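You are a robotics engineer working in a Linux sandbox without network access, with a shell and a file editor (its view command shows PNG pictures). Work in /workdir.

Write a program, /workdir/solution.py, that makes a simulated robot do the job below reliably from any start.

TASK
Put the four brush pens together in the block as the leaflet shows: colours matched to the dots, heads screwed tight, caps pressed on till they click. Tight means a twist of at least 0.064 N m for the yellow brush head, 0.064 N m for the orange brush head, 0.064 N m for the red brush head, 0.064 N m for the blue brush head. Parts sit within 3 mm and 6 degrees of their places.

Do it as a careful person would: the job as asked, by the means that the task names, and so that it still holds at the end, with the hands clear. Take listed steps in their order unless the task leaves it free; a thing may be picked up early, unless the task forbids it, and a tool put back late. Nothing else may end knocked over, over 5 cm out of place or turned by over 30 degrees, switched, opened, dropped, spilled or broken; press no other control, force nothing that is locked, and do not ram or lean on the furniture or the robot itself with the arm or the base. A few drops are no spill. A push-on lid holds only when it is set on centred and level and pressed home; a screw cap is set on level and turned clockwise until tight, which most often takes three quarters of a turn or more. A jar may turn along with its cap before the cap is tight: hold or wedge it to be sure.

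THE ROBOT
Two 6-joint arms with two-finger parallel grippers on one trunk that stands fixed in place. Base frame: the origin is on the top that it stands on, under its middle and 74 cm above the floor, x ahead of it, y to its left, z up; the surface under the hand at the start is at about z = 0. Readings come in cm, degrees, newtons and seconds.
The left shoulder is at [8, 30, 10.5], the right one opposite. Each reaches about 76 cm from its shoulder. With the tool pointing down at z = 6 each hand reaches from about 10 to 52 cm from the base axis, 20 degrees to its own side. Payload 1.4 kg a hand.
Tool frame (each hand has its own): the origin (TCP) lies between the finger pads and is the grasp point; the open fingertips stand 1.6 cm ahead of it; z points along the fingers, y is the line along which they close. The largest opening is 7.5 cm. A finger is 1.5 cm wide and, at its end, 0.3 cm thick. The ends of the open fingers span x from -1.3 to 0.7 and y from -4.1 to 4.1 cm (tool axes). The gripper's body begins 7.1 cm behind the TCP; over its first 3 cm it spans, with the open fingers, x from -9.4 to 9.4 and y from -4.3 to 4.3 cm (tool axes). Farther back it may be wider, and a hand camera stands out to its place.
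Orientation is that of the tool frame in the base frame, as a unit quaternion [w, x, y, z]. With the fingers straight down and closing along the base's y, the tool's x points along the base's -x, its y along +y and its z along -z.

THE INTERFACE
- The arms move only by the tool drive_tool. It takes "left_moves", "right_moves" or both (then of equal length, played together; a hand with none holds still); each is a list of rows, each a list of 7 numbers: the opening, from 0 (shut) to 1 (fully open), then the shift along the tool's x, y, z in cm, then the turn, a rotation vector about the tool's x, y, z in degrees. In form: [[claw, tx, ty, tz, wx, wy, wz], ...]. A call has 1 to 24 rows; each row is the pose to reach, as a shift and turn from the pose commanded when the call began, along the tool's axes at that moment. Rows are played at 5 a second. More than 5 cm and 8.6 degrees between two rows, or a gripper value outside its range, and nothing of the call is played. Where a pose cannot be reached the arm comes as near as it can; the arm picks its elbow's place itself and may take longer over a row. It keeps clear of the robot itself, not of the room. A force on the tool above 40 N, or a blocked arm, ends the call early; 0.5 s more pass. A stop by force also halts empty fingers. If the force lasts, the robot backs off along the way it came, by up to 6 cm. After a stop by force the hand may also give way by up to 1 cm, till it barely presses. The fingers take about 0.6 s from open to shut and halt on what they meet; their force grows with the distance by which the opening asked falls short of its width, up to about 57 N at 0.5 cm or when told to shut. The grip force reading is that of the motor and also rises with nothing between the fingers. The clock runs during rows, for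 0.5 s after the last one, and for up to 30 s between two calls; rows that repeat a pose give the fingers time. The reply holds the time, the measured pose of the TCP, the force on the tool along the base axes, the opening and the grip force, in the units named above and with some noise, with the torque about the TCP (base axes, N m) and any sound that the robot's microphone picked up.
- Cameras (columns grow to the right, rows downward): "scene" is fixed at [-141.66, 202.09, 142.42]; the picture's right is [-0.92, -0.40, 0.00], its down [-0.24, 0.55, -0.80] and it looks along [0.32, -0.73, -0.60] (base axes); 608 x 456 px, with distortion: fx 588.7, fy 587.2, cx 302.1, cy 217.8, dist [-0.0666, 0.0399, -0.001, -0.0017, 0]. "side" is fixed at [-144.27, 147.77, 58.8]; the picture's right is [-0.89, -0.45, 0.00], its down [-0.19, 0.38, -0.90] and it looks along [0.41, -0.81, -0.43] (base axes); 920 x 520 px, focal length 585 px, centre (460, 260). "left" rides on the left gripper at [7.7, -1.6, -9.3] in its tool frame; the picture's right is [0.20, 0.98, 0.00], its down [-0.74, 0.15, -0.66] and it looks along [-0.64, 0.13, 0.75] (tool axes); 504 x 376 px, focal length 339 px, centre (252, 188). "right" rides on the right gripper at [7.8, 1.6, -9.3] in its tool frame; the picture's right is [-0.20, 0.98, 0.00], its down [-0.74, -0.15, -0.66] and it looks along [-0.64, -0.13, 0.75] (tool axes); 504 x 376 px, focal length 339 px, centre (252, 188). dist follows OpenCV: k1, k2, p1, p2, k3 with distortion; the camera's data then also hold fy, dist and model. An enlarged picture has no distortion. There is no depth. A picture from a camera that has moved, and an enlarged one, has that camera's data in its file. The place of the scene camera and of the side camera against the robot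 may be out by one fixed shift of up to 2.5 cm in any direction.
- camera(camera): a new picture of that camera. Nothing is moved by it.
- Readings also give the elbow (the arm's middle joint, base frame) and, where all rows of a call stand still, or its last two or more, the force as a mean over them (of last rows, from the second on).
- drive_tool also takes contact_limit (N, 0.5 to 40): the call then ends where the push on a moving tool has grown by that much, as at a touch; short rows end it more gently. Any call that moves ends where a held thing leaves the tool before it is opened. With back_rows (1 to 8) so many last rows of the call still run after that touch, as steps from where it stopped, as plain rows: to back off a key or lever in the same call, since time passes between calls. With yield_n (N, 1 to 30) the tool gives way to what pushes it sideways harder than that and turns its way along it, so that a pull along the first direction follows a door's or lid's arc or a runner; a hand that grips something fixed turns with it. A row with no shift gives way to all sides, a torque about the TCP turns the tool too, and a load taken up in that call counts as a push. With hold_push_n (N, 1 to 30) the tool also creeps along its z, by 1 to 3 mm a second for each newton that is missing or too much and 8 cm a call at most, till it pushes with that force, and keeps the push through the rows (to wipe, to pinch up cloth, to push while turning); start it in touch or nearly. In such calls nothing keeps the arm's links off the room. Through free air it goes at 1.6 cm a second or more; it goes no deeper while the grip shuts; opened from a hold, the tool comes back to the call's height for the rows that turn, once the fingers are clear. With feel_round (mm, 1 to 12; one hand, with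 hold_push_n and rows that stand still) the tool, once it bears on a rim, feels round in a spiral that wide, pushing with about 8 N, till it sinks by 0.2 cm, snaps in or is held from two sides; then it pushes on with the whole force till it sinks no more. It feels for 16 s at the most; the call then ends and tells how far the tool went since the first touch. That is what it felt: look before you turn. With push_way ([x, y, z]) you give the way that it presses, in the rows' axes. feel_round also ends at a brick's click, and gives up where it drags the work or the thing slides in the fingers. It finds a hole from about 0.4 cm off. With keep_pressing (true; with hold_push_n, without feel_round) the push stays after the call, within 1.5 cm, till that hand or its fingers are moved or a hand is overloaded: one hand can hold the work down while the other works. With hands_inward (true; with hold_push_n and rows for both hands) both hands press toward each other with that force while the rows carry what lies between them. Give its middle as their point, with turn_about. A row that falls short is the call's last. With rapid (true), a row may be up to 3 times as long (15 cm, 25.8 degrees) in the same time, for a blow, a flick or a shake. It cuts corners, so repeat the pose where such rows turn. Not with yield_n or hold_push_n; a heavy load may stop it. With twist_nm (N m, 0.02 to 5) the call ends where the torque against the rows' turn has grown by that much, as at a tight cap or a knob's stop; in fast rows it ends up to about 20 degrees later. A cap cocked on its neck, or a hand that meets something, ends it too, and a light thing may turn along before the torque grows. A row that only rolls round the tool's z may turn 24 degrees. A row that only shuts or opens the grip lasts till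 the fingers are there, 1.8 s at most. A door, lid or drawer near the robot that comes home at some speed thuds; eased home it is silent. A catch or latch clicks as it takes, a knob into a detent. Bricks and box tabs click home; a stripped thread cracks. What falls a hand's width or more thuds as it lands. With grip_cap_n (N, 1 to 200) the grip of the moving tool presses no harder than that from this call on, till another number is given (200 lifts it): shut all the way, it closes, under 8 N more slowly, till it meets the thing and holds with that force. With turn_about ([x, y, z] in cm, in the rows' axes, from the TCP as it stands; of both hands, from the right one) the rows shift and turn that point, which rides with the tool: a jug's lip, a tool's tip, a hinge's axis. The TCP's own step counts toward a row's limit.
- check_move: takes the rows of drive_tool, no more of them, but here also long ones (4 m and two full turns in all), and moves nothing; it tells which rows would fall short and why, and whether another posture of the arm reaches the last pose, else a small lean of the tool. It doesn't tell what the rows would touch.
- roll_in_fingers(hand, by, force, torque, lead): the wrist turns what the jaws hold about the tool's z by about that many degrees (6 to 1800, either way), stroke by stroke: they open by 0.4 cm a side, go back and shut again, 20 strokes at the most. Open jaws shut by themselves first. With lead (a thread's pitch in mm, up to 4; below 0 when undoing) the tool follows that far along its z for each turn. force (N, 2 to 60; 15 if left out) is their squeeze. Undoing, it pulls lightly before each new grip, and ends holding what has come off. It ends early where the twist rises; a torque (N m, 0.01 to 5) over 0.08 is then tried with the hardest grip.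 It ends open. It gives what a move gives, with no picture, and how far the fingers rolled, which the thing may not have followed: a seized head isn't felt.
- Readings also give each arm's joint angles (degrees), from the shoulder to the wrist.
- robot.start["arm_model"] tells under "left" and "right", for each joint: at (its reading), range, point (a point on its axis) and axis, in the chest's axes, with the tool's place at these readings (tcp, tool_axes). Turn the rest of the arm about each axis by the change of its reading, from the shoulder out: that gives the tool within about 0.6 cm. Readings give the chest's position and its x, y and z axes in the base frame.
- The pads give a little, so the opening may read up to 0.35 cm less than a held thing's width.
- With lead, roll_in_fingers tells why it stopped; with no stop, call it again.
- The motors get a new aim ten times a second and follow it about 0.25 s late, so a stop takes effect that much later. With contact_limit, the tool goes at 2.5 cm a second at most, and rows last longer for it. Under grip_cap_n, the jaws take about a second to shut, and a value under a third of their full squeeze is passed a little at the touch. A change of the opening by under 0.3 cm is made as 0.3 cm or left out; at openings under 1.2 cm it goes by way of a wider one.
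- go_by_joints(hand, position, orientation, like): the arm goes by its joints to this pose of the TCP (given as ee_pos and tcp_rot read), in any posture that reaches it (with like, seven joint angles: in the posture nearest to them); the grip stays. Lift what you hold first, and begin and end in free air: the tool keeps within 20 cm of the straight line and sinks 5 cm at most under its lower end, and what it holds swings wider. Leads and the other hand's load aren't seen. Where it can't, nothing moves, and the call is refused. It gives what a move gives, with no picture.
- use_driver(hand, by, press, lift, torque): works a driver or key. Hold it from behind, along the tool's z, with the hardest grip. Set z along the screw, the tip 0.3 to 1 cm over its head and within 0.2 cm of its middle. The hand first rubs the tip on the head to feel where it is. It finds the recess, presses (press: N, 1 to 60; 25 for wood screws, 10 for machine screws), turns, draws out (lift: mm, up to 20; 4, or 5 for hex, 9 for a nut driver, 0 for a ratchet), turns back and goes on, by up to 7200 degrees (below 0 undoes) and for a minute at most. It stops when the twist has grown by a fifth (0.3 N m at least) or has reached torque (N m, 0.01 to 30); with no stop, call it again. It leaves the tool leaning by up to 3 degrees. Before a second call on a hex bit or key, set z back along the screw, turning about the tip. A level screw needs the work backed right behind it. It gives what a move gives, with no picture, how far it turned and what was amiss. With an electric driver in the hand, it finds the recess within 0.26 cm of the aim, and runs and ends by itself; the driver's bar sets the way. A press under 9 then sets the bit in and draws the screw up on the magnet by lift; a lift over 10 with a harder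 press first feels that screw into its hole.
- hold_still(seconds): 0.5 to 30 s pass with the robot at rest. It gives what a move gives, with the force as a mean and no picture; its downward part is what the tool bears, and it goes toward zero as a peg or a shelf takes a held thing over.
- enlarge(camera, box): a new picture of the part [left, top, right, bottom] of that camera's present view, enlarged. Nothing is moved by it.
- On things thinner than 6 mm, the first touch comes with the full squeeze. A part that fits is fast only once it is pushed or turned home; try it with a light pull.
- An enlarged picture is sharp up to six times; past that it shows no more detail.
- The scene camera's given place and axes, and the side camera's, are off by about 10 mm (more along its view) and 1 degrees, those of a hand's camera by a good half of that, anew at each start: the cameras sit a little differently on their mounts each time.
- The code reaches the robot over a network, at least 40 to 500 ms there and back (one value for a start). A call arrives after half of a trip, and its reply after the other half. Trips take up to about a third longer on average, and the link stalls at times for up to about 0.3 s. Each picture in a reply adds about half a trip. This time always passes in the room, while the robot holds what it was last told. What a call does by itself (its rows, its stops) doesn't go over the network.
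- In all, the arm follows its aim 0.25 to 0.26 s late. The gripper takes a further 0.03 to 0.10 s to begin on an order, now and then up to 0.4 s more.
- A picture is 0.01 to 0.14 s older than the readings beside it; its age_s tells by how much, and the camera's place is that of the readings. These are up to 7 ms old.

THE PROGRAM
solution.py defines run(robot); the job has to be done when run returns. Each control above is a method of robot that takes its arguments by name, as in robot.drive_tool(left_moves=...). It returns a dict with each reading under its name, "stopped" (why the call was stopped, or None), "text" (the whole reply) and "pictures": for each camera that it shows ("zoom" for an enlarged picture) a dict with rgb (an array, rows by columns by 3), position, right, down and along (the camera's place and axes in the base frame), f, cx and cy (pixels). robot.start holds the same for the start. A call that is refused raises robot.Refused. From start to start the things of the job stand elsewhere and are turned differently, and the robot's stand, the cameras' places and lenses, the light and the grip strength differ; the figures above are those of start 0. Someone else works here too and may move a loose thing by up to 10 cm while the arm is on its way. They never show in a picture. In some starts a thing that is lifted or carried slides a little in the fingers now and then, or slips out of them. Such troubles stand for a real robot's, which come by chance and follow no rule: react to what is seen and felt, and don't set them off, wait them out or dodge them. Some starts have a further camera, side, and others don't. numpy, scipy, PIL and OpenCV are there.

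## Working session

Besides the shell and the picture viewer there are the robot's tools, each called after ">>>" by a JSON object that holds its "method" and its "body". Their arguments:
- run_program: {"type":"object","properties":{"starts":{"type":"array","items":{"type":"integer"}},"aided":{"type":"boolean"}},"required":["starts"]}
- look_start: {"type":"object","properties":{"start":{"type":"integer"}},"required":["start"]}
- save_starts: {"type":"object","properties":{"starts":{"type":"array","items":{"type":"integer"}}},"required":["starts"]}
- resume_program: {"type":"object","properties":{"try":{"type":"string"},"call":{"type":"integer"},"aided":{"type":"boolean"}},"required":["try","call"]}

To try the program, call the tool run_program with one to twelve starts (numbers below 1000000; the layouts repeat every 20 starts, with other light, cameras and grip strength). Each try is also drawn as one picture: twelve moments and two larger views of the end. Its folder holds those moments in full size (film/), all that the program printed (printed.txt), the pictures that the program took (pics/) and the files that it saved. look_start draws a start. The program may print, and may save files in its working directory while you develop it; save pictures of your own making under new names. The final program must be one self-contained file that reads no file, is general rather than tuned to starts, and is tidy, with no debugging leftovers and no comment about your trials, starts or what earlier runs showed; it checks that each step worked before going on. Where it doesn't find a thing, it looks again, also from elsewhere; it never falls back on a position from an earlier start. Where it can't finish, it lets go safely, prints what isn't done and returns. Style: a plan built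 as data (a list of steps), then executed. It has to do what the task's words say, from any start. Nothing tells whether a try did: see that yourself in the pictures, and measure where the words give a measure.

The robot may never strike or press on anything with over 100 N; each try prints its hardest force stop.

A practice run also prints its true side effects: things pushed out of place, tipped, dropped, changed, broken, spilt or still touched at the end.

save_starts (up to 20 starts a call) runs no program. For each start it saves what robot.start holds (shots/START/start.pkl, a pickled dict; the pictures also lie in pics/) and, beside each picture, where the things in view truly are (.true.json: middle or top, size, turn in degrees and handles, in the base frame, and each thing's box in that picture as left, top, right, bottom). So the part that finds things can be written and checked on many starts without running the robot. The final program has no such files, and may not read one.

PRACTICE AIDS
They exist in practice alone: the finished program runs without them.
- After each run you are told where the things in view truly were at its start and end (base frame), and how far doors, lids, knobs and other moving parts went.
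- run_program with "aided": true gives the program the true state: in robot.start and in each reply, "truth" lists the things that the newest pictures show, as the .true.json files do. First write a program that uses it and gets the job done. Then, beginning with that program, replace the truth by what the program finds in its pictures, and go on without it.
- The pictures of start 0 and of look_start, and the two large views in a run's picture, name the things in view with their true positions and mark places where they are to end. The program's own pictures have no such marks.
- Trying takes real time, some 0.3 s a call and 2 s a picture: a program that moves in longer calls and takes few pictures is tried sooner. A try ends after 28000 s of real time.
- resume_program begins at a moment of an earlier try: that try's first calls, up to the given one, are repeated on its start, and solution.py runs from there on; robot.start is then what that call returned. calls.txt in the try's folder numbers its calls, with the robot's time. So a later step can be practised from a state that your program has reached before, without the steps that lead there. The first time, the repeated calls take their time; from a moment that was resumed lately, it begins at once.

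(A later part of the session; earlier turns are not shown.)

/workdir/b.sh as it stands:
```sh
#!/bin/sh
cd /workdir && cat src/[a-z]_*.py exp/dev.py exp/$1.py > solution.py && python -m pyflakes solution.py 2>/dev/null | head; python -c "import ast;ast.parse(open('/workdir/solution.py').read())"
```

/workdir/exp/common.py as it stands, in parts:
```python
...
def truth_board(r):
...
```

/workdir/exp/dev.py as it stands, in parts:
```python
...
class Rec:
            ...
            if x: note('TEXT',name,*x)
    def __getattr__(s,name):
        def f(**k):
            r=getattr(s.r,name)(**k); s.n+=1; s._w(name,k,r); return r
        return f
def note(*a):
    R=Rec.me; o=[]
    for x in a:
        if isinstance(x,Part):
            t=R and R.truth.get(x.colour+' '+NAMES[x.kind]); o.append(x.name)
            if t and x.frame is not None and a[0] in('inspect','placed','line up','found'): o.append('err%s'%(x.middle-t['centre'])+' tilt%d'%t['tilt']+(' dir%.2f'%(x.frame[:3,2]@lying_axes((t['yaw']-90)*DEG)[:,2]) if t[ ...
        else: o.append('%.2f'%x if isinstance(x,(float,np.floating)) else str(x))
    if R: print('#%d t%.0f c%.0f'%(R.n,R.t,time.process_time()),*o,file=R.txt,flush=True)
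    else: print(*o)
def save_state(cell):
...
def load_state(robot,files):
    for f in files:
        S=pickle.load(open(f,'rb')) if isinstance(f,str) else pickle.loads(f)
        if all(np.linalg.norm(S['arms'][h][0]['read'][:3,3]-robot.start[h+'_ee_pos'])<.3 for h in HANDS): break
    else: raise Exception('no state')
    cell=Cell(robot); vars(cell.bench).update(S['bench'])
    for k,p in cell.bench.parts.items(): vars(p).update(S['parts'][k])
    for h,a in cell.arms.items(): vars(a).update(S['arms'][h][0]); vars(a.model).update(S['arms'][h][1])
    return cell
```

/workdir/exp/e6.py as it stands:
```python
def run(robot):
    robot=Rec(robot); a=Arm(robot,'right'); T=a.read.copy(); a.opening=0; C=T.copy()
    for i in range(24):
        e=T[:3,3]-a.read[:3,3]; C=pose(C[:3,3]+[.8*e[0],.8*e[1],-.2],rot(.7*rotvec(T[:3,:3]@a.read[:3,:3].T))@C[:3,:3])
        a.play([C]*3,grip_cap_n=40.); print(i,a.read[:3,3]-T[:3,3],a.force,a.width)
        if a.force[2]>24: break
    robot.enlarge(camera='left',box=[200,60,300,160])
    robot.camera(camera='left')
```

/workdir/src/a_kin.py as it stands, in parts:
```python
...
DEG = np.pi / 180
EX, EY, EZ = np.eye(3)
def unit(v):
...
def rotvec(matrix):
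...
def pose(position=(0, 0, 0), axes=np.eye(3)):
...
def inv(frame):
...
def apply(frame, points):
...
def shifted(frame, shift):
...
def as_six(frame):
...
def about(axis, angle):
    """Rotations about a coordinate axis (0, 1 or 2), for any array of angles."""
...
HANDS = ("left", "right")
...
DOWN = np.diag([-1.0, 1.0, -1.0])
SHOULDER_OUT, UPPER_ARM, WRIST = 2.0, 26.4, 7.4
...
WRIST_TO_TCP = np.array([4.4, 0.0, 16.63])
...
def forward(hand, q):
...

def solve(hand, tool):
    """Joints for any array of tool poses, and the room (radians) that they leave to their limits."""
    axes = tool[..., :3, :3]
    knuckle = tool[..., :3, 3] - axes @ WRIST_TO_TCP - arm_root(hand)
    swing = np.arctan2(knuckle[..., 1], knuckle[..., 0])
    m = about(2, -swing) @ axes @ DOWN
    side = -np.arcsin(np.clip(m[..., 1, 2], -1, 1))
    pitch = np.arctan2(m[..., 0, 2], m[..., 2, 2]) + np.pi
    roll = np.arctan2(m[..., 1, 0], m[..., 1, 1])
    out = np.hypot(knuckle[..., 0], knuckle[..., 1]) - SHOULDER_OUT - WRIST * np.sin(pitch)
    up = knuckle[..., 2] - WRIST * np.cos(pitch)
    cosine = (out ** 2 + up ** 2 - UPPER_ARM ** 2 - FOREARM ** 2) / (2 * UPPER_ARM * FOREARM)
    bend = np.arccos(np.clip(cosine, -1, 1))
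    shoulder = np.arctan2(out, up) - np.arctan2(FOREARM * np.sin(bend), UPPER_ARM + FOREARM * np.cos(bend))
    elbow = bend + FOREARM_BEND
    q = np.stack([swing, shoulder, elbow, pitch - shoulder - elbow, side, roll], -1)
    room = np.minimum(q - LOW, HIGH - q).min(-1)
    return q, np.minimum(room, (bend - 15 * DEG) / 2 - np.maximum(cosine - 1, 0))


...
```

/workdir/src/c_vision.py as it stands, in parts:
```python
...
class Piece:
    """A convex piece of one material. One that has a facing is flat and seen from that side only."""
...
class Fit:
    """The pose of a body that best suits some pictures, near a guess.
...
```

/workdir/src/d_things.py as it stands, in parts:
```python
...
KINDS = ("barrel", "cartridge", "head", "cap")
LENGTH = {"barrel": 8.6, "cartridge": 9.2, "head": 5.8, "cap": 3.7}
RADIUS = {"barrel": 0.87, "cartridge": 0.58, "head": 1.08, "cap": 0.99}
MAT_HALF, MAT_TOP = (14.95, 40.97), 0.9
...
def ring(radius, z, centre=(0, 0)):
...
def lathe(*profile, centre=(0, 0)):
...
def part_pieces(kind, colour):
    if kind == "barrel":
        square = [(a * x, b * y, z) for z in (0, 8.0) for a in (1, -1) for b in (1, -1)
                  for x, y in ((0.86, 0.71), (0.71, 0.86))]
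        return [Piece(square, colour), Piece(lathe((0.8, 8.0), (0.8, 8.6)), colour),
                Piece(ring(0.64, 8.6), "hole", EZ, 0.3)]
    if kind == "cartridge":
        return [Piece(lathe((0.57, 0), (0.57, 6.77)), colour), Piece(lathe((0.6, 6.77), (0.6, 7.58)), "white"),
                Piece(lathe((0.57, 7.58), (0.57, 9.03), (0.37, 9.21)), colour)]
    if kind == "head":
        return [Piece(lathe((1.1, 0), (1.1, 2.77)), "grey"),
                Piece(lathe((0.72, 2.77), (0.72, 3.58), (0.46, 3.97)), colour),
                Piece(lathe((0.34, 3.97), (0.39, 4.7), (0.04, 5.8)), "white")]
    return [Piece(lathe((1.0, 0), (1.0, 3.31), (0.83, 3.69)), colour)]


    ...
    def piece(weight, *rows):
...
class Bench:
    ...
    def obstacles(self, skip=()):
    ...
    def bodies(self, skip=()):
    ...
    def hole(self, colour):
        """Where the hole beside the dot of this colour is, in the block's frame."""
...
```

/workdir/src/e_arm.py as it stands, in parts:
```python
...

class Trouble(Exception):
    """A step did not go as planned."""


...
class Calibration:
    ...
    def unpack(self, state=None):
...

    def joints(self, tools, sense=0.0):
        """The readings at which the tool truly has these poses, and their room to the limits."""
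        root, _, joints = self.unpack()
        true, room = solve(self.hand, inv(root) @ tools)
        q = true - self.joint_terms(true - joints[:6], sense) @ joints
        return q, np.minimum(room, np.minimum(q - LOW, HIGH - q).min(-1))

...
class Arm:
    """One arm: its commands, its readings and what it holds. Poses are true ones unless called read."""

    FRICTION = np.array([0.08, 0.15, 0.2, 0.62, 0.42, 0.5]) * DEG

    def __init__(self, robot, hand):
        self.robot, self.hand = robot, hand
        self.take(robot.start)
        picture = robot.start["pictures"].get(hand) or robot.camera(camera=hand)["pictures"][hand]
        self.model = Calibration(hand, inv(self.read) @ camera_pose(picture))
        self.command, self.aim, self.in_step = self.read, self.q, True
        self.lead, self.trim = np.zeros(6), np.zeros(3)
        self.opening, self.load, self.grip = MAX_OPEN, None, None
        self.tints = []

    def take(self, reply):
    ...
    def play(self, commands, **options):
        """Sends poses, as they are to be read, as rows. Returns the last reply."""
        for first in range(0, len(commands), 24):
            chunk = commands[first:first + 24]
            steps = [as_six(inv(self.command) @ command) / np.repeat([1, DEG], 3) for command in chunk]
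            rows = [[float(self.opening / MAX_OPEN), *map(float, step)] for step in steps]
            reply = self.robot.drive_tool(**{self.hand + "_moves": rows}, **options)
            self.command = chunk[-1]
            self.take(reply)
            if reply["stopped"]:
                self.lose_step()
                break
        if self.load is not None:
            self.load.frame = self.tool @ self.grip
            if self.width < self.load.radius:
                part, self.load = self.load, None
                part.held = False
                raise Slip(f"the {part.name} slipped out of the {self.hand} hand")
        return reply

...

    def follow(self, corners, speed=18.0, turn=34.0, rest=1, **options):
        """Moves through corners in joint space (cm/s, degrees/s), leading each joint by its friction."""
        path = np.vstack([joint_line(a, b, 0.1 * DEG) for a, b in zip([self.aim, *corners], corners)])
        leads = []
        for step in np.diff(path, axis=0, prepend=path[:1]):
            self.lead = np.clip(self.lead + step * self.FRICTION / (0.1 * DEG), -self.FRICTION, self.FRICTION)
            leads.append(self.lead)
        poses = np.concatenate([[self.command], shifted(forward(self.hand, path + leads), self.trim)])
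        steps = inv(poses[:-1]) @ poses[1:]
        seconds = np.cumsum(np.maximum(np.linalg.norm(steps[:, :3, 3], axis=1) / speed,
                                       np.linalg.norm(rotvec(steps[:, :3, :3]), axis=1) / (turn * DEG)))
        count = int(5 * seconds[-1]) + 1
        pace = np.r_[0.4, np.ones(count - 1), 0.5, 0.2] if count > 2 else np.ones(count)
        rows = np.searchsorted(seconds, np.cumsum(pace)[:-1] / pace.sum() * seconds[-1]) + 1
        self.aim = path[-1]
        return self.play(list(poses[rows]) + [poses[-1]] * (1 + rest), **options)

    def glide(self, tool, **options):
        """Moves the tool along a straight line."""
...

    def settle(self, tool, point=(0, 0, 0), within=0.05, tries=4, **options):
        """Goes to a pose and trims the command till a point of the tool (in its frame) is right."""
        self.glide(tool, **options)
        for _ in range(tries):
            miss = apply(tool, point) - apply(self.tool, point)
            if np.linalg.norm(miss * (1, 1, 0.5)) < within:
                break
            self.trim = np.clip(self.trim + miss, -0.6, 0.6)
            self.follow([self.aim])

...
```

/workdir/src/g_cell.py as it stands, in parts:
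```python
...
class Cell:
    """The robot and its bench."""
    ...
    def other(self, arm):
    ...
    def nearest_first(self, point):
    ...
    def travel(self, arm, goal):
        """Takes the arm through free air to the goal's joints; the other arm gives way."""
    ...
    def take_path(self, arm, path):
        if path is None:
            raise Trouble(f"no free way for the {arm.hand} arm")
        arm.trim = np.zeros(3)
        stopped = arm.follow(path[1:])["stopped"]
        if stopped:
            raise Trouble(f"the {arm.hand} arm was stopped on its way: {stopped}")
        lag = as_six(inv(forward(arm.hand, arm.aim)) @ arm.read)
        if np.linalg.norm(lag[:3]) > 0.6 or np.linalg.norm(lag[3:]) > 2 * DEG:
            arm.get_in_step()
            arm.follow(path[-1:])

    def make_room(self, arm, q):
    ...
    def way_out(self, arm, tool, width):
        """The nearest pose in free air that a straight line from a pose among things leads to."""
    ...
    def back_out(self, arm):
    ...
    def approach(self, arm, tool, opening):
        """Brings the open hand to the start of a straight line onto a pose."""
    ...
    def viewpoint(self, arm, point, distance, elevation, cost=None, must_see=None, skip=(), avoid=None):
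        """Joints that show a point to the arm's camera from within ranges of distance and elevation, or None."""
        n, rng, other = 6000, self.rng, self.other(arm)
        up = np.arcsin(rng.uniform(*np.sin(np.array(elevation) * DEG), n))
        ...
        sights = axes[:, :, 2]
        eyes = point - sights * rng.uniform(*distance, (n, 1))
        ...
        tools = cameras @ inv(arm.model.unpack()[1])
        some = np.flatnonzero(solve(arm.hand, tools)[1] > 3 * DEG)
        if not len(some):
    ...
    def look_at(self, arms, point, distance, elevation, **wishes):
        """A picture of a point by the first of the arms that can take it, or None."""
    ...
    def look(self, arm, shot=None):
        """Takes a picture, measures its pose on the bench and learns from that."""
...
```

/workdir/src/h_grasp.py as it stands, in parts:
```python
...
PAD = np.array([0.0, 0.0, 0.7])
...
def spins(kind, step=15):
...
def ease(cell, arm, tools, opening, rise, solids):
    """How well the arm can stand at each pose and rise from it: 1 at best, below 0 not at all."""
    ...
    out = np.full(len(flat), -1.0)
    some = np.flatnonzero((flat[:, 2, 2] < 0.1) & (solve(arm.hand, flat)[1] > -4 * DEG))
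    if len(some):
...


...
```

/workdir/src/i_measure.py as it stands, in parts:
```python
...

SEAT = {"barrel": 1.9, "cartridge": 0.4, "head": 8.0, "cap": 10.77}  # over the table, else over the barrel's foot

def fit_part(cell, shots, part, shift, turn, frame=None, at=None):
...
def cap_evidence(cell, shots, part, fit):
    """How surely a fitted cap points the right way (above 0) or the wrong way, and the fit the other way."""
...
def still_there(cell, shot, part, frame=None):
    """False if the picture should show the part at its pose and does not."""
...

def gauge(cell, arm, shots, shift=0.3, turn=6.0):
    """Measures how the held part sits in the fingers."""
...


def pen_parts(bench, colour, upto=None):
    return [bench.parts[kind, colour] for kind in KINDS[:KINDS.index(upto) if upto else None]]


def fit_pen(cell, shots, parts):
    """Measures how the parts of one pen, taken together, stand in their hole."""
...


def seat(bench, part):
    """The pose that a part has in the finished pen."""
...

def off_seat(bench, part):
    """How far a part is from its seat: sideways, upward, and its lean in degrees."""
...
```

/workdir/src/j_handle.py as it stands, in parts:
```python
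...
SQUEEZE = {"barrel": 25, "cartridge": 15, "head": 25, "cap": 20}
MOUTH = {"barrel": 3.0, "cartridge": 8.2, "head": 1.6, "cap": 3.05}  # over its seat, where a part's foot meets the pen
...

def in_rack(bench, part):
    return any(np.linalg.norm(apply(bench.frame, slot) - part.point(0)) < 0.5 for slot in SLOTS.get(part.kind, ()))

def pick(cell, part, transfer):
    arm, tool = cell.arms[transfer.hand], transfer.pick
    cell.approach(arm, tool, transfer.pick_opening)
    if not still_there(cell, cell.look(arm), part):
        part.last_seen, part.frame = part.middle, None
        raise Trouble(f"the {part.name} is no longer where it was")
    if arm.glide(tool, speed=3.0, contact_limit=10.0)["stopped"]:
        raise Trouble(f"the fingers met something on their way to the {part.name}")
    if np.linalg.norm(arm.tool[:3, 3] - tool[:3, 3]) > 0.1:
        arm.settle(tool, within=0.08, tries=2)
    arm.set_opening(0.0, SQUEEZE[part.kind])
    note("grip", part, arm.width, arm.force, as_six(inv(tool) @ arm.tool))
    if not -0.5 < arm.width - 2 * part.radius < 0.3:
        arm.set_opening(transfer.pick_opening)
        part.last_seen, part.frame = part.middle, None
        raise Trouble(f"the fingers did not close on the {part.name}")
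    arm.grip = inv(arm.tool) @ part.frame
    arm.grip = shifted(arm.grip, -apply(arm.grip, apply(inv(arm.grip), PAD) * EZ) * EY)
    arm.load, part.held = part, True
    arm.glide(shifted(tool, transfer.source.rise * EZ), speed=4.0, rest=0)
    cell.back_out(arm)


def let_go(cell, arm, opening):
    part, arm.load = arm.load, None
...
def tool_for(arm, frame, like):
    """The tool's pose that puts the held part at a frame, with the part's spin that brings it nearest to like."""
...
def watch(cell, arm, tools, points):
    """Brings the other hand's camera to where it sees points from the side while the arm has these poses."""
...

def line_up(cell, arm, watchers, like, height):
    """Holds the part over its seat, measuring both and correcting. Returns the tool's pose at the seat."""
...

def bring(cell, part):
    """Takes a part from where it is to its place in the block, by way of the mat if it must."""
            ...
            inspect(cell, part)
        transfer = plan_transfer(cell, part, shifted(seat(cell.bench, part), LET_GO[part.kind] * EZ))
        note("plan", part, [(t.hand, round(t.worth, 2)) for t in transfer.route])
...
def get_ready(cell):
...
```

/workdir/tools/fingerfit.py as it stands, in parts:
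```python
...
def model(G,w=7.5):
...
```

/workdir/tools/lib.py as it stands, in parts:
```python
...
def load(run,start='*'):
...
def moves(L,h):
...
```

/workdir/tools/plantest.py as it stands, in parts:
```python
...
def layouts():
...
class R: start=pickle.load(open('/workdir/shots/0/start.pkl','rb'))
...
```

```bash
cd /workdir && python - <<'E'
exec(open('/workdir/tools/lib.py').read())
np.set_printoptions(precision=2,suppress=True,linewidth=200)
L=load(11,1)
print(L[5][2]['text'])
print([k for k in L[5][2]])
M=moves(L,'right')
def jac(h,q):
    T=forward(h,q+1e-5*np.eye(7,6)); return np.c_[(T[:6,:3,3]-T[6,:3,3]),rotvec(T[:6,:3,:3]@T[6,:3,:3].T)]/1e-5
for i,c,q,r,k in M[::2]:
    J=jac('right',q); F=np.array(r['right_mean force']); Tq=np.array(r['right_wrist_torque'])
    print(i,(q-c[-1])/DEG,J[:,:3]@F/100,J[:,3:]@Tq,J[:,2])
E
```

```text
t: 193.1
left_ee_pos: [37.38, 1.42, 14.63]
left_tcp_rot: [0.392, 0.791, 0.426, -0.197]
left_wrist_force: [-0.5, 0.5, -0.6]
left_mean force: [-0.34, 0.12, 0.0]
left_wrist_torque: [0.03, 0.0, -0.01]
left_grip_width: 7.48
left_gripper_force: 0.1
left_joint angles: [31.9, 5.0, 0.0, 105.8, 33.9, 48.9, -78.0]
left_elbow: [9.6, 27.69, 36.79]
right_ee_pos: [36.73, -8.78, 19.31]
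right_tcp_rot: [0.374, 0.005, 0.927, 0.023]
right_wrist_force: [-0.6, 0.3, 5.9]
right_mean force: [-0.88, -0.94, 5.75]
right_wrist_torque: [-0.03, 0.05, 0.02]
right_grip_width: 1.08
right_gripper_force: 35.9
right_joint angles: [42.5, -2.5, 0.0, 98.6, 47.0, 116.1, 34.3]
right_elbow: [6.6, -29.41, 36.9]
right joints allow a turn about the tool's z of: [80.0, -160.0]
chest position: [-0.01, -0.01, 10.49]
chest axes: [[1.0, 0.0, 0.0001], [0.0, 1.0, 0.0], [-0.0001, 0.0, 1.0]]
head pan, tilt: [-0.6, 59.6]
['stopped', 'text', 't', 'left_ee_pos', 'left_tcp_rot', 'left_wrist_force', 'left_mean force', 'left_wrist_torque', 'left_grip_width', 'left_gripper_force', 'left_joint angles', 'left_elbow', 'right_ee_pos', 'right_tcp_rot', 'right_wrist_force', 'right_mean force', 'right_wrist_torque', 'right_grip_width', 'right_gripper_force', 'right_joint angles', 'right_elbow', "right joints allow a turn about the tool's z of", 'chest position', 'chest axes', 'head pan, tilt', 'pictures']
2 [ 0.01 -0.29  0.19 -0.44 -0.12  0.05] [ 0.14 -2.18 -2.18 -0.63 -0.19 -0.02] [0.01 0.17 0.17 0.17 0.06 0.05] [  0.   -34.87 -36.07 -11.1   -4.01  -0.21]
4 [ 0.03 -0.5   0.34 -1.6  -0.5   0.19] [-0.03 -2.31 -1.86 -0.27 -0.28  0.04] [0.04 0.09 0.09 0.09 0.06 0.05] [  0.   -35.03 -36.23 -11.23  -4.02  -0.22]
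6 [ 0.23 -0.43 -0.04 -2.08 -1.22  0.01] [-0.06 -2.72 -2.46 -0.56 -0.34  0.02] [0.03 0.11 0.11 0.11 0.07 0.04] [  0.   -35.   -36.12 -11.12  -4.08  -0.21]
8 [ 0.08 -0.4  -0.18 -2.79 -1.6  -0.01] [-0.11 -3.14 -2.67 -0.49 -0.41  0.05] [-0.    0.12  0.12  0.12  0.02  0.04] [  0.   -35.01 -36.13 -11.11  -4.05  -0.21]
10 [ 0.03 -0.34 -0.19 -3.48 -1.98 -0.13] [-0.09 -3.34 -3.05 -0.7  -0.42  0.03] [-0.03  0.13  0.13  0.13 -0.03  0.04] [  0.   -35.03 -36.07 -11.01  -4.04  -0.2 ]
12 [ 0.24 -0.4  -0.27 -3.87 -2.31 -0.26] [ 0.07 -3.37 -3.38 -0.97 -0.36 -0.02] [-0.01  0.04  0.04  0.04 -0.    0.01] [  0.   -34.92 -36.1  -11.02  -4.04  -0.2 ]
14 [ 0.08 -0.48 -0.02 -4.26 -2.32 -0.3 ] [ 0.01 -3.34 -3.54 -1.13 -0.38 -0.03] [-0.07  0.01  0.01  0.01 -0.04 -0.04] [  0.   -34.84 -36.12 -11.    -4.    -0.2 ]
16 [-0.07 -0.57 -0.17 -4.2  -2.26 -0.22] [-0.03 -3.02 -2.88 -0.73 -0.36  0.01] [-0.01  0.04  0.04  0.04 -0.05  0.04] [  0.   -34.82 -36.13 -10.99  -3.98  -0.2 ]
18 [-0.09 -0.76  0.05 -4.41 -1.9  -0.14] [-0.17 -3.55 -3.61 -1.06 -0.48  0.  ] [-0.01  0.05  0.05  0.05 -0.06  0.05] [  0.   -34.83 -36.14 -10.97  -3.94  -0.21]
20 [ 0.21 -0.72  0.07 -4.47 -1.94  0.09] [-0.03 -3.34 -3.45 -1.03 -0.4  -0.01] [ 0.02  0.    0.    0.   -0.03  0.04] [  0.   -34.82 -36.1  -10.9   -4.01  -0.19]
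22 [ 0.06 -0.52 -0.39 -4.13 -2.05  0.13] [-0.02 -3.38 -3.41 -0.98 -0.4  -0.01] [-0.01  0.05  0.05  0.05 -0.    0.01] [  0.   -34.85 -36.1  -10.89  -4.02  -0.19]
24 [-0.08 -0.36 -0.6  -4.05 -2.    0.2 ] [ 0.05 -3.54 -3.62 -1.07 -0.39 -0.02] [ 0.02  0.03  0.03  0.03 -0.    0.03] [  0.   -34.86 -36.12 -10.9   -4.    -0.19]
```

```bash
cd /workdir && python - <<'E'
exec(open('/workdir/tools/lib.py').read())
np.set_printoptions(precision=2,suppress=True,linewidth=200)
L=load(9,1)
M={i:(c,q) for i,c,q,r,k in moves(L,'left')}
for i in list(range(45,70)):
    n,k,r=L[i]
    if n=='drive_tool':
        print(i,'L' if 'left_moves' in k else '-',r['t'],r['left_ee_pos'],r['left_wrist_force'],r.get('left_mean force'),r['left_wrist_torque'],(M[i][1]-M[i][0][-1])/DEG if i in M else '')
E
```

```text
45 L 85.5 [45.46, 24.44, 12.44] [-0.2, 1.0, 0.4] None [-0.02, 0.03, -0.07] [ 0.31 -0.11 -0.15  0.63 -0.81 -0.22]
47 L 88.5 [45.47, 24.28, 8.55] [-0.5, -0.6, 1.8] None [0.01, 0.06, -0.04] [ 0.1  -0.13 -0.33  0.73 -0.49 -0.06]
48 L 90.7 [45.51, 24.29, 8.47] [-2.2, 1.0, 0.0] [-0.31, 0.34, 0.33] [-0.01, -0.01, -0.03] [ 0.01  0.04 -0.31  0.57 -0.21 -0.08]
49 L 92.8 [45.48, 24.38, 12.11] [0.3, 0.3, -1.9] None [0.02, -0.02, -0.03] [-0.02  0.28 -0.01 -0.38 -0.13  0.07]
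50 L 93.6 [45.49, 24.45, 13.2] [-1.0, -1.2, -1.4] None [0.03, -0.01, 0.0] [ 0.09  0.06  0.15 -0.59 -0.23  0.13]
51 L 98.0 [36.55, -8.27, 13.41] [-1.4, 1.8, -1.4] None [-0.01, -0.05, 0.06] [ 0.23 -0.09 -0.33  0.03  0.51  0.39]
52 - 101.0 [36.54, -8.28, 13.42] [-2.4, 1.9, 0.1] None [0.0, -0.02, -0.01] 
55 L 103.5 [36.61, -8.07, 12.39] [-0.2, 0.0, 0.9] None [0.04, 0.0, 0.02] [-0.05  0.02 -0.31  0.14  0.75  0.41]
56 L 104.5 [36.53, -8.1, 12.28] [-2.5, 1.8, -1.4] None [0.03, -0.03, 0.01] [ 0.1  -0.19  0.19  0.04  0.56  0.25]
57 L 105.4 [36.59, -8.3, 12.41] [-1.7, 1.3, -0.6] None [0.0, 0.0, 0.01] [ 0.08 -0.36  0.48 -0.34  0.51  0.19]
58 L 106.4 [36.59, -8.29, 12.41] [-2.1, 2.5, -1.0] None [0.03, -0.05, 0.03] [ 0.05 -0.23  0.22 -0.22  0.53  0.22]
59 L 107.4 [36.6, -8.27, 12.42] [0.2, -0.3, -0.3] None [0.04, 0.0, 0.01] [ 0.04 -0.12 -0.06 -0.07  0.53  0.23]
60 L 108.5 [36.61, -8.31, 11.86] [2.1, -0.7, 1.1] None [0.06, 0.0, 0.06] [ 0.08  0.12 -0.37  1.02  0.39  0.07]
61 L 109.5 [36.62, -8.31, 11.6] [0.6, 0.1, 1.2] None [0.07, 0.03, 0.06] [ 0.12  0.21 -0.6   1.16  0.37  0.03]
62 L 110.5 [36.56, -8.32, 11.22] [1.8, -0.1, 3.2] None [0.05, 0.03, 0.08] [ 0.08  0.08 -0.21  0.73  0.52  0.09]
63 L 111.6 [36.5, -8.37, 10.84] [1.2, 1.5, 4.0] None [0.11, -0.03, 0.12] [ 0.1   0.11 -0.39  0.86  0.36  0.03]
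64 L 112.8 [36.46, -8.37, 10.45] [1.4, 1.5, 5.0] None [0.14, -0.06, 0.16] [ 0.12 -0.03 -0.29  0.75  0.38  0.07]
65 L 114.0 [36.45, -8.38, 10.07] [1.8, 2.0, 4.0] None [0.11, -0.05, 0.13] [ 0.18 -0.15 -0.24  0.62  0.38  0.18]
66 L 115.2 [36.44, -8.37, 9.65] [0.6, 0.9, 2.9] None [0.07, -0.03, 0.07] [ 0.19 -0.12 -0.38  0.79  0.32 -0.06]
67 L 116.3 [36.42, -8.39, 9.31] [0.8, 3.9, 4.2] None [0.08, -0.01, 0.01] [ 0.2  -0.21 -0.45  0.82  0.2  -0.05]
68 L 117.1 [36.45, -8.37, 9.38] [0.3, -0.3, 0.8] None [-0.06, -0.1, 0.11] [ 0.19  0.    0.02 -0.53  0.35  0.08]
69 L 118.5 [36.46, -8.34, 9.39] [-1.5, 1.0, -1.7] [-1.31, 0.93, -0.6] [0.01, 0.01, 0.04] [ 0.26  0.02 -0.02 -0.43  0.2  -0.06]
```

```bash
cd /workdir && python - <<'E'
import re
def sub(f,a,b,n=1):
    s=open(f).read(); assert a in s,(f,a); open(f,'w').write(s.replace(a,b) if n==0 else s.replace(a,b,n))
def between(f,a,b,new):
    s=open(f).read(); i=s.index(a); j=s.index(b,i) if b else len(s); open(f,'w').write(s[:i]+new+s[j:])
open('tools/ed.py','w').write('''import glob
def _f(f): return glob.glob('/workdir/src/'+f+'_*.py')[0] if len(f)==1 else f
def sub(f,a,b,n=1):
    f=_f(f); s=open(f).read(); assert a in s,(f,a); assert n==0 or s.count(a)==1,('many',f,a); open(f,'w').write(s.replace(a,b))
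def between(f,a,b,new):
    f=_f(f); s=open(f).read(); i=s.index(a); j=s.index(b,i+1) if b else len(s); open(f,'w').write(s[:i]+new+s[j:])
''')
exec(open('tools/ed.py').read())
sub('a','''def solve(hand, tool):''','''def levers(hand, q, point):
    """How far a point of the tool moves for each radian of each joint: (6, 3)."""
    places = (forward(hand, q + 1e-5 * np.eye(7, 6)) @ np.append(point, 1))[:, :3]
    return (places[:6] - places[6]) / 1e-5


def solve(hand, tool):''')
sub('d','"barrel": 0.87','"barrel": 0.89')
between('d','        square = [','    if kind == "head":','''        square = [(a * x, b * y, z) for z in (0, 8.0) for a in (1, -1) for b in (1, -1)
                  for x, y in ((0.89, 0.72), (0.72, 0.89))]
        return [Piece(square, colour), Piece(lathe((0.79, 8.0), (0.79, 8.6)), colour),
                Piece(ring(0.62, 8.6), "hole", EZ, 0.3)]
    if kind == "cartridge":
        return [Piece(lathe((0.37, 0), (0.57, 0.18), (0.57, 1.62)), colour), Piece(lathe((0.58, 1.62), (0.58, 2.43)), "white"),
                Piece(lathe((0.57, 2.43), (0.57, 6.77)), colour), Piece(lathe((0.58, 6.77), (0.58, 7.58)), "white"),
                Piece(lathe((0.57, 7.58), (0.57, 9.02), (0.37, 9.2)), colour)]
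''')
sub('e','''    FRICTION = np.array([0.08, 0.15, 0.2, 0.62, 0.42, 0.5]) * DEG
''','''    FRICTION = np.array([0.08, 0.13, 0.12, 0.53, 0.47, 0.55]) * DEG
    GIVE = np.array([0.13, 0.13, 0.13, 4.5, 4.5, 4.5]) * DEG / 100  # for each N cm
''')
sub('e','self.lead, self.trim = np.zeros(6), np.zeros(3)','self.lead, self.trim = np.zeros(6), np.zeros(6)',0)
sub('e','''    def joints(self, tools, sense=0.0):''','''    def rough_room(self, tools):
        return solve(self.hand, inv(self.unpack()[0]) @ tools)[1]

    def joints(self, tools, sense=0.0):''')
between('e','    def follow(','        steps = inv(poses','''    def follow(self, corners, speed=18.0, turn=34.0, rest=1, trim=None, **options):
        """Moves through corners in joint space (cm/s, degrees/s), leading each joint by its friction."""
        path = np.vstack([np.linspace(a, b, 20 + int(np.abs(b - a).max() / (0.1 * DEG)))
                          for a, b in zip([self.aim, *corners], corners)])
        leads = np.linspace(self.trim, self.trim if trim is None else trim, len(path))
        self.trim = leads[-1].copy()
        for lead, step in zip(leads[1:], np.diff(path, axis=0)):
            self.lead = np.clip(self.lead + step * self.FRICTION / (0.1 * DEG), -self.FRICTION, self.FRICTION)
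            lead += self.lead
        poses = np.concatenate([[self.command], forward(self.hand, path + leads)])
''')
between('e','    def settle(',None,'''    def offset(self, tool, point):
        """Where a point of the tool (in its frame) is from where it would be at a pose."""
        return apply(self.tool, point) - apply(tool, point)

    def settle(self, tool, point, within=0.04, tries=3):
        """Trims the three big joints, each time coming from the same side, till a point of the tool is right."""
        for _ in range(tries):
            miss = self.offset(tool, point)
            note("settle", miss)
            if np.linalg.norm(miss * (1, 1, 0.4)) < within:
                break
            change = np.r_[np.linalg.solve(levers(self.hand, self.aim, point)[:3].T, -miss.clip(-0.4, 0.4)), 0, 0, 0]
            aim, way = self.aim, np.where(self.lead < 0, -1, 1) * (np.arange(6) < 3)
            self.follow([aim - way * (0.25 * DEG + np.maximum(-way * change, 0))], rest=0)
            self.follow([aim], speed=1.5, trim=self.trim + change)

    def push(self, tool, point, end, enough):
        """Drives a point of the tool straight down, to a height over its place at a pose or till enough() says so.

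        The soft joints are led by as much as the force bends them, which keeps the tool on its line.
        """
        free, force, moved, height = self.trim, 0.0, 0.1, self.offset(tool, point)[2]
        goal = (apply(self.model.tool(self.aim, self.sense), point) - apply(tool, point))[2]
        for _ in range(70):
            lever = levers(self.hand, self.aim, point)[:, 2]
            force += np.clip((height - goal) / (self.GIVE @ lever ** 2) + 1.5 * (moved < 0.08), -4, 4)
            if height < end + 0.05 or self.force[2] > MOST_PUSH or force > 1.6 * MOST_PUSH or enough(height, moved):
                break
            goal = max(height - np.clip(2 * moved, 0.1, 0.3 + 0.3 * (height > end + 1.5)), end)
            here, there = self.model.joints(np.array([shifted(tool, h * EZ) for h in (height, goal)]), self.sense)[0]
            self.trim, self.aim = self.trim + self.aim - here, here
            if self.follow([there], speed=3.0, turn=12.0, trim=free - self.GIVE * lever * max(force, 0))["stopped"]:
                raise Trouble(f"the {self.hand} arm was stopped while it pushed")
            miss = self.offset(tool, point)
            moved, height = height - miss[2], miss[2]
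            note("push", miss, moved, force, self.force, self.width)
            if np.linalg.norm(miss[:2]) > 0.9:
                break
        self.follow([self.model.joints(shifted(tool, (height + 0.01 * force) * EZ), self.sense)[0]], speed=4.0, trim=free)
        return self.offset(tool, point)[2]

    def set_opening(self, opening, squeeze=200.0):
        self.opening = opening
        return self.play([self.command] * 3, grip_cap_n=float(squeeze))
''')
sub('e','class Trouble(Exception)','MOST_PUSH = 30.0\n\n\nclass Trouble(Exception)')
sub('e','''            self.take(reply)
            if reply["stopped"]:''','''            self.take(reply)
            self.clicks += "click" in reply["text"].lower()
            if reply["stopped"]:''')
sub('e','self.tints = []','self.tints, self.clicks = [], 0')
sub('g','''        arm.trim = np.zeros(3)
        stopped = arm.follow(path[1:])["stopped"]''','''        stopped = arm.follow(path[1:], trim=np.zeros(6))["stopped"]''')
sub('g','solve(arm.hand, tools)[1] > 3 * DEG','arm.model.rough_room(tools) > 3 * DEG')
sub('h','solve(arm.hand, flat)[1] > -4 * DEG','arm.model.rough_room(flat) > -4 * DEG')
sub('i','"barrel": 1.9','"barrel": 2.1')
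between('i','def gauge(','def pen_parts','''def squared(grip):
    """A part's pose in the tool's frame as two flat pads leave it."""
    axis, height = unit(grip[:3, 2] * (1, 0, 1)), apply(inv(grip), PAD)[2]
    return pose(apply(grip, height * EZ) * (1, 0, 1) - height * axis, np.stack([np.cross(EY, axis), EY, axis], 1))


def gauge(cell, arm, shots, shift=0.3, turn=6.0):
    """Measures how the held part sits in the fingers."""
    part, tool = arm.load, arm.tool
    guess = tool @ squared(arm.grip)
    spread = np.zeros((6, 5))
    spread[:3, :3], spread[3:, 3:] = guess[:3, :3] * (shift, 0.07, shift), guess[:3, :2] * (0.8, turn) * DEG
    fit = Fit(shots, part.pieces, guess, spread, apply(tool, PAD), cell.bench.bodies(), 3.0)
    note("gauge", part, fit.match, fit.count, fit.error * (shift, 0.07, shift, 0.8, turn))
    if fit.match < 0.5 or fit.count < 30:
        if turn < 20:
            return gauge(cell, arm, shots, 0.7, 25.0)
        raise Trouble(f"the {part.name} is not seen in the fingers")
    part.frame, arm.grip = fit.frame, inv(tool) @ fit.frame
    return fit


''')
between('i','def fit_pen(','def seat(','''def fit_pen(cell, shots, parts, lean=0.4):
    """Measures how the parts of one pen, taken together, stand in their hole."""
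    base, guess = parts[0].frame, seat(cell.bench, parts[0])
    pieces = [piece.moved(inv(base) @ part.frame) for part in parts for piece in part.pieces]
    others = cell.bench.bodies(parts) + [(arm.load.pieces, arm.load.frame) for arm in cell.arms.values() if arm.load]
    fit = Fit(shots, pieces, guess, parts[0].spread(guess, (0.08, 0.08, 0.04), (lean, lean, 2)), apply(guess, 1.5 * EZ), others, 3.0)
    note("pen", parts[0], fit.match, fit.count, fit.error * (0.08, 0.08, 0.04, lean, lean, 2))
    if fit.match > 0.45:
        for part in parts:
            part.frame = fit.frame @ inv(base) @ part.frame
    return fit


''')
between('j','def pick(','def let_go','''def pick(cell, part, transfer):
    arm, tool = cell.arms[transfer.hand], transfer.pick
    cell.approach(arm, tool, transfer.pick_opening)
    if not still_there(cell, cell.look(arm), part):
        part.last_seen, part.frame = part.middle, None
        raise Trouble(f"the {part.name} is no longer where it was")
    near = shifted(tool, 2.0 * unit(arm.offset(tool, PAD)))
    arm.glide(near, speed=5.0)
    arm.settle(near, PAD, within=0.07, tries=2)
    if arm.glide(tool, speed=2.0, contact_limit=10.0)["stopped"]:
        raise Trouble(f"the fingers met something on their way to the {part.name}")
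    miss = arm.offset(tool, PAD)
    arm.set_opening(0.0, SQUEEZE[part.kind])
    note("grip", part, arm.width, arm.force, miss, arm.offset(tool, PAD))
    if not -0.5 < arm.width - 2 * part.radius < 0.3:
        arm.set_opening(transfer.pick_opening)
        part.last_seen, part.frame = part.middle, None
        raise Trouble(f"the fingers did not close on the {part.name}")
    arm.load, arm.grip, part.held = part, squared(inv(arm.tool) @ part.frame), True
    arm.glide(shifted(tool, transfer.source.rise * EZ), speed=4.0, rest=0)
    cell.back_out(arm)


''')
between('j','def line_up(','def bring(','''def measure_held(cell, arm, watchers, lean=0.4):
    """Measures the held part and the pen that it is to join."""
    part, shots = arm.load, [cell.look(each) for each in [arm] + watchers]
    if part.kind != "barrel":
        fit_pen(cell, shots, pen_parts(cell.bench, part.colour, part.kind), lean)
    fit = gauge(cell, arm, shots)
    if part.kind == "cap":
        cap_evidence(cell, shots, part, fit)


def line_up(cell, arm, watchers, like):
    """Holds the part over its seat, measuring both and correcting. Returns the tool's pose at the seat."""
    part, bench, mouth = arm.load, cell.bench, MOUTH[arm.load.kind]
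    for _ in range(4):
        measure_held(cell, arm, watchers)
        tool = tool_for(arm, pose(apply(seat(bench, part), mouth * EZ) - mouth * EZ, bench.block[:3, :3]), like)
        over = shifted(tool, (mouth + 1.0) * EZ)
        change = as_six(inv(part.frame) @ over @ arm.grip)
        note("line up", part, change / np.repeat([1, DEG], 3))
        arm.glide(over, speed=4.0, turn=20.0)
        if np.linalg.norm(change[:3]) < 0.7 and np.linalg.norm(change[3:]) < 4 * DEG:
            return tool
    raise Trouble(f"the {part.name} does not stay in line")


def lower(arm, tool, point, start, end):
    """Lowers a point of the tool in steps between two heights over a pose. Returns the height where it bears."""
    arm.glide(shifted(tool, start * EZ), speed=1.5)
    arm.settle(shifted(tool, start * EZ), point)
    free = arm.force[2]
    for height in np.linspace(start, end, int((start - end) / 0.3) + 2)[1:]:
        arm.glide(shifted(tool, height * EZ), speed=1.5)
        miss = arm.offset(tool, point) - height * EZ
        note("lower", height, miss, arm.force, free)
        if miss[2] > 0.3 or (miss[2] > 0.12 and arm.force[2] > free + 4):
            break
    return arm.offset(tool, point)[2]


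def set_on(cell, arm, transfer):
    """Sets the held part into or onto its place in the block and lets it go."""
    part, bench = arm.load, cell.bench
    mouth, goal = MOUTH[part.kind], seat(bench, part)
    tool = tool_for(arm, goal, transfer.place)
    over = shifted(tool, (mouth + 1.0) * EZ)
    cell.travel(arm, arm.model.joints(over)[0])
    watchers = watch(cell, arm, [over, tool, cell.way_out(arm, tool, transfer.place_opening)],
                     [apply(goal, (mouth + h) * EZ) for h in (0.1, 1.5)])
    for attempt in range(5):
        tool = line_up(cell, arm, watchers, tool)
        reached = lower(arm, tool, arm.grip[:3, 3], mouth + 0.3, ENTRY[part.kind][0])
        measure_held(cell, arm, watchers, 1.5)
        foot = apply(inv(seat(bench, part)), part.point(0))
        note("reached", part, reached, foot)
        if max(reached, foot[2]) < ENTRY[part.kind][1] and np.linalg.norm(foot[:2]) < 0.25:
            break
        arm.glide(shifted(tool, (mouth + 1.0) * EZ), speed=3.0)
    else:
        raise Trouble(f"the {part.name} does not go in")
    if part.kind != "head":
        clicks = arm.clicks
        arm.set_opening(0.0, 45)
        note("pushed", arm.push(tool, apply(arm.grip, apply(inv(arm.grip), PAD) * EZ), LET_GO[part.kind], lambda h, m: arm.clicks > clicks))
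    else:
        arm.glide(shifted(tool, reached * EZ), rest=0)
    let_go(cell, arm, transfer.place_opening)
    shots = [cell.look(each) for each in [arm] + watchers]
    if part.kind != "barrel":
        fit_pen(cell, shots, pen_parts(bench, part.colour, part.kind))
    fit = fit_part(cell, shots, part, (0.1, 0.1, 0.5), 2.0, seat(bench, part) @ pose(off_seat(bench, part)[1] * EZ))
    part.frame = fit.frame
    note("placed", part, fit.match, fit.count, np.array(off_seat(bench, part)))


''')
between('j','MOUTH =','def in_rack','''MOUTH = {"barrel": 2.8, "cartridge": 8.2, "head": 1.6, "cap": 3.05}  # over its seat, where a part's foot meets the pen
ENTRY = {"barrel": (2.0, 2.5), "cartridge": (7.5, 8.15), "head": (-0.5, 1.2), "cap": (-0.3, 1.6)}
LET_GO = {"barrel": 0.1, "cartridge": 1.0, "head": 0.0, "cap": -0.6}  # over its seat, where it may be let go


''')
sub('j','LET_GO[part.kind] * EZ))','max(LET_GO[part.kind], 0) * EZ))')
open('src/k_finish.py','w').write('''

# ------------------------------------------------------- pressing and screwing

def press(cell, part):
    """Presses a part home from above with shut fingertips."""
    bench, solids = cell.bench, cell.bench.obstacles(pen_parts(cell.bench, part.colour))
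    top, proud = apply(seat(bench, part), part.length * EZ), max(off_seat(bench, part)[1], 0)
    tilts = np.arange(0, 76, 5) * DEG
    tips = np.array([(min(0.1 + 3 * tilt, 0.55), 0, 1.55) for tilt in tilts])
    tools = pose(top) @ spins("cap")[:, None] @ pose(axes=about(1, -tilts) @ DOWN) @ pose(-tips)
    lever = np.linalg.norm(top[:2] - (tools @ np.append(-WRIST_TO_TCP - WRIST * EZ, 1))[..., :2], axis=-1)
    scores = np.array([np.minimum(ease(cell, cell.arms[hand], tools, 0.0, proud + 1.5, solids), 0.6) for hand in HANDS])
    h, s, t = np.unravel_index((scores * (1 - lever / 30)).argmax(), scores.shape)
    if scores[h, s, t] <= 0:
        raise Trouble(f"no hand can press the {part.name}")
    arm, tool = cell.arms[HANDS[h]], tools[s, t]
    note("press", part, arm.hand, tilts[t] / DEG, lever[s, t], scores[h, s, t])
    q = arm.model.joints(np.array([shifted(tool, (proud + 1.5) * EZ), tool]))[0]
    cell.make_room(arm, q)
    arm.set_opening(0.0, 20)
    cell.travel(arm, q[0])
    note("touch", lower(arm, tool, tips[t], proud + 0.5, -0.6))
    clicks = arm.clicks
    note("pressed", arm.push(tool, tips[t], -1.0, lambda height, moved: arm.clicks > clicks))
    arm.glide(shifted(tool, (proud + 1.5) * EZ), speed=5.0, rest=0)
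    cell.back_out(arm)


def measure(cell, part):
    """Measures from two sides how a part sits on its pen."""
    bench, shots = cell.bench, []
    pen, point = pen_parts(bench, part.colour), part.point(part.length - 1 if part.length > 8 else 1)
    for arm in cell.nearest_first(point):
        shot = cell.look_at([arm], point, (13, 26), (5, 35), skip=pen, avoid=cell.other(arm).q[None])
        shots += [] if shot is None else [shot]
    if part.kind != "barrel":
        fit_pen(cell, shots, pen_parts(bench, part.colour, part.kind))
    fit = fit_part(cell, shots, part, (0.1, 0.1, 0.5), 2.0, seat(bench, part) @ pose(0.2 * EZ))
    part.frame = fit.frame
    note("placed", part, fit.match, fit.count, np.array(off_seat(bench, part)))


def plan_strokes(cell, part):
    """The arm and its poses for the longest clockwise stroke about a head, with the hand as upright as can be."""
    solids, best = cell.bench.obstacles(pen_parts(cell.bench, part.colour)), (0, None, None)
    tilts = np.arange(0, 61, 5) * DEG
    tools = pose(part.point(1.6)) @ spins("head", 5)[::-1] @ pose(axes=about(1, -tilts) @ DOWN)[:, None] @ pose(-PAD)
    for arm in cell.arms.values():
        for tilt, ring_, fine in zip(tilts, tools, ease(cell, arm, tools, 3.6, 0.0, solids) > 0.15):
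            for first in np.flatnonzero(fine):
                run = np.roll(np.arange(len(fine)), -first)[:25]
                run = run[np.logical_and.accumulate(fine[run])]
                q = solve(arm.hand, ring_[run])[0]
                worth = (len(run) - 1) * (1 - tilt / (70 * DEG)) - np.ptp(q[:, :5], axis=0).sum()
                if worth > best[0]:
                    best = (worth, arm, ring_[run])
    return best[1:]
''')
sub('exp/dev.py',"o.append('err%s'%(x.middle-t['centre'])","o.append('err%s'%(apply(R.world(),x.middle)-t['centre'])")
sub('exp/dev.py',"    def __getattr__(s,name):","""    def world(s):
        b=s.__dict__.get('cell') and s.cell.bench
        if not b or b.frame is None: return np.eye(4)
        try: B=pickle.load(open('/workdir/exp/boards.pkl','rb'))[int(os.getcwd().split('start')[-1])%20]
        except Exception: return np.eye(4)
        return B@inv(b.frame)
    def __getattr__(s,name):""")
sub('exp/dev.py',"    cell=Cell(robot); vars","    cell=robot.cell=Cell(robot); vars")
open('exp/e7.py','w').write('''def run(robot):
    robot=Rec(robot); cell=robot.cell=Cell(robot)
    try:
        get_ready(cell)
        for p in cell.bench.parts.values(): note('found',p)
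        save_state(cell)
        for c in ('orange',):
          for k in KINDS[:3]:
            p=cell.bench.parts[k,c]; bring(cell,p); save_state(cell)
            if k=='cartridge': press(cell,p); measure(cell,p); save_state(cell)
    except Exception: note(traceback.format_exc()); print(traceback.format_exc()[-600:])
    print(time.process_time())
''')
E
python - <<'E'
__name__='x'
exec(open('/workdir/tools/plantest.py').read())
B={s:truth_board({'truth':T.values()}) for s,T in layouts().items()}
pickle.dump(B,open('/workdir/exp/boards.pkl','wb'))
for s in sorted(B): print(s,B[s][:2,3].round(1),round(np.arctan2(B[s][1,0],B[s][0,0])/DEG),end=' | ')
E
./b.sh e7
```

```text
0 [31.5 -2.8] 5 | 1 [36.1 -0.2] -4 | 2 [34.2  0.3] -5 | 3 [32.3 -9.4] -1 | 4 [32.6  8.6] -3 | 5 [34.9 12.5] -5 | 6 [31.6  9. ] 2 | 7 [34.2 12.3] -4 | 8 [36.2 -8.1] -2 | 9 [35.7 -1.6] -3 | 10 [29.6  5.3] 3 | 11 [33.1 14.4] 3 | 12 [33.2 -4.3] 1 | 13 [32.1  0.5] 5 | 14 [32.9  5.2] 2 | 15 [36.6 -1.1] -3 | 16 [33.3  3. ] -6 | 17 [33.9  1.8] -2 | 18 [34.1 -7.1] 0 | 19 [32.8 -3.4] 6 | 
```

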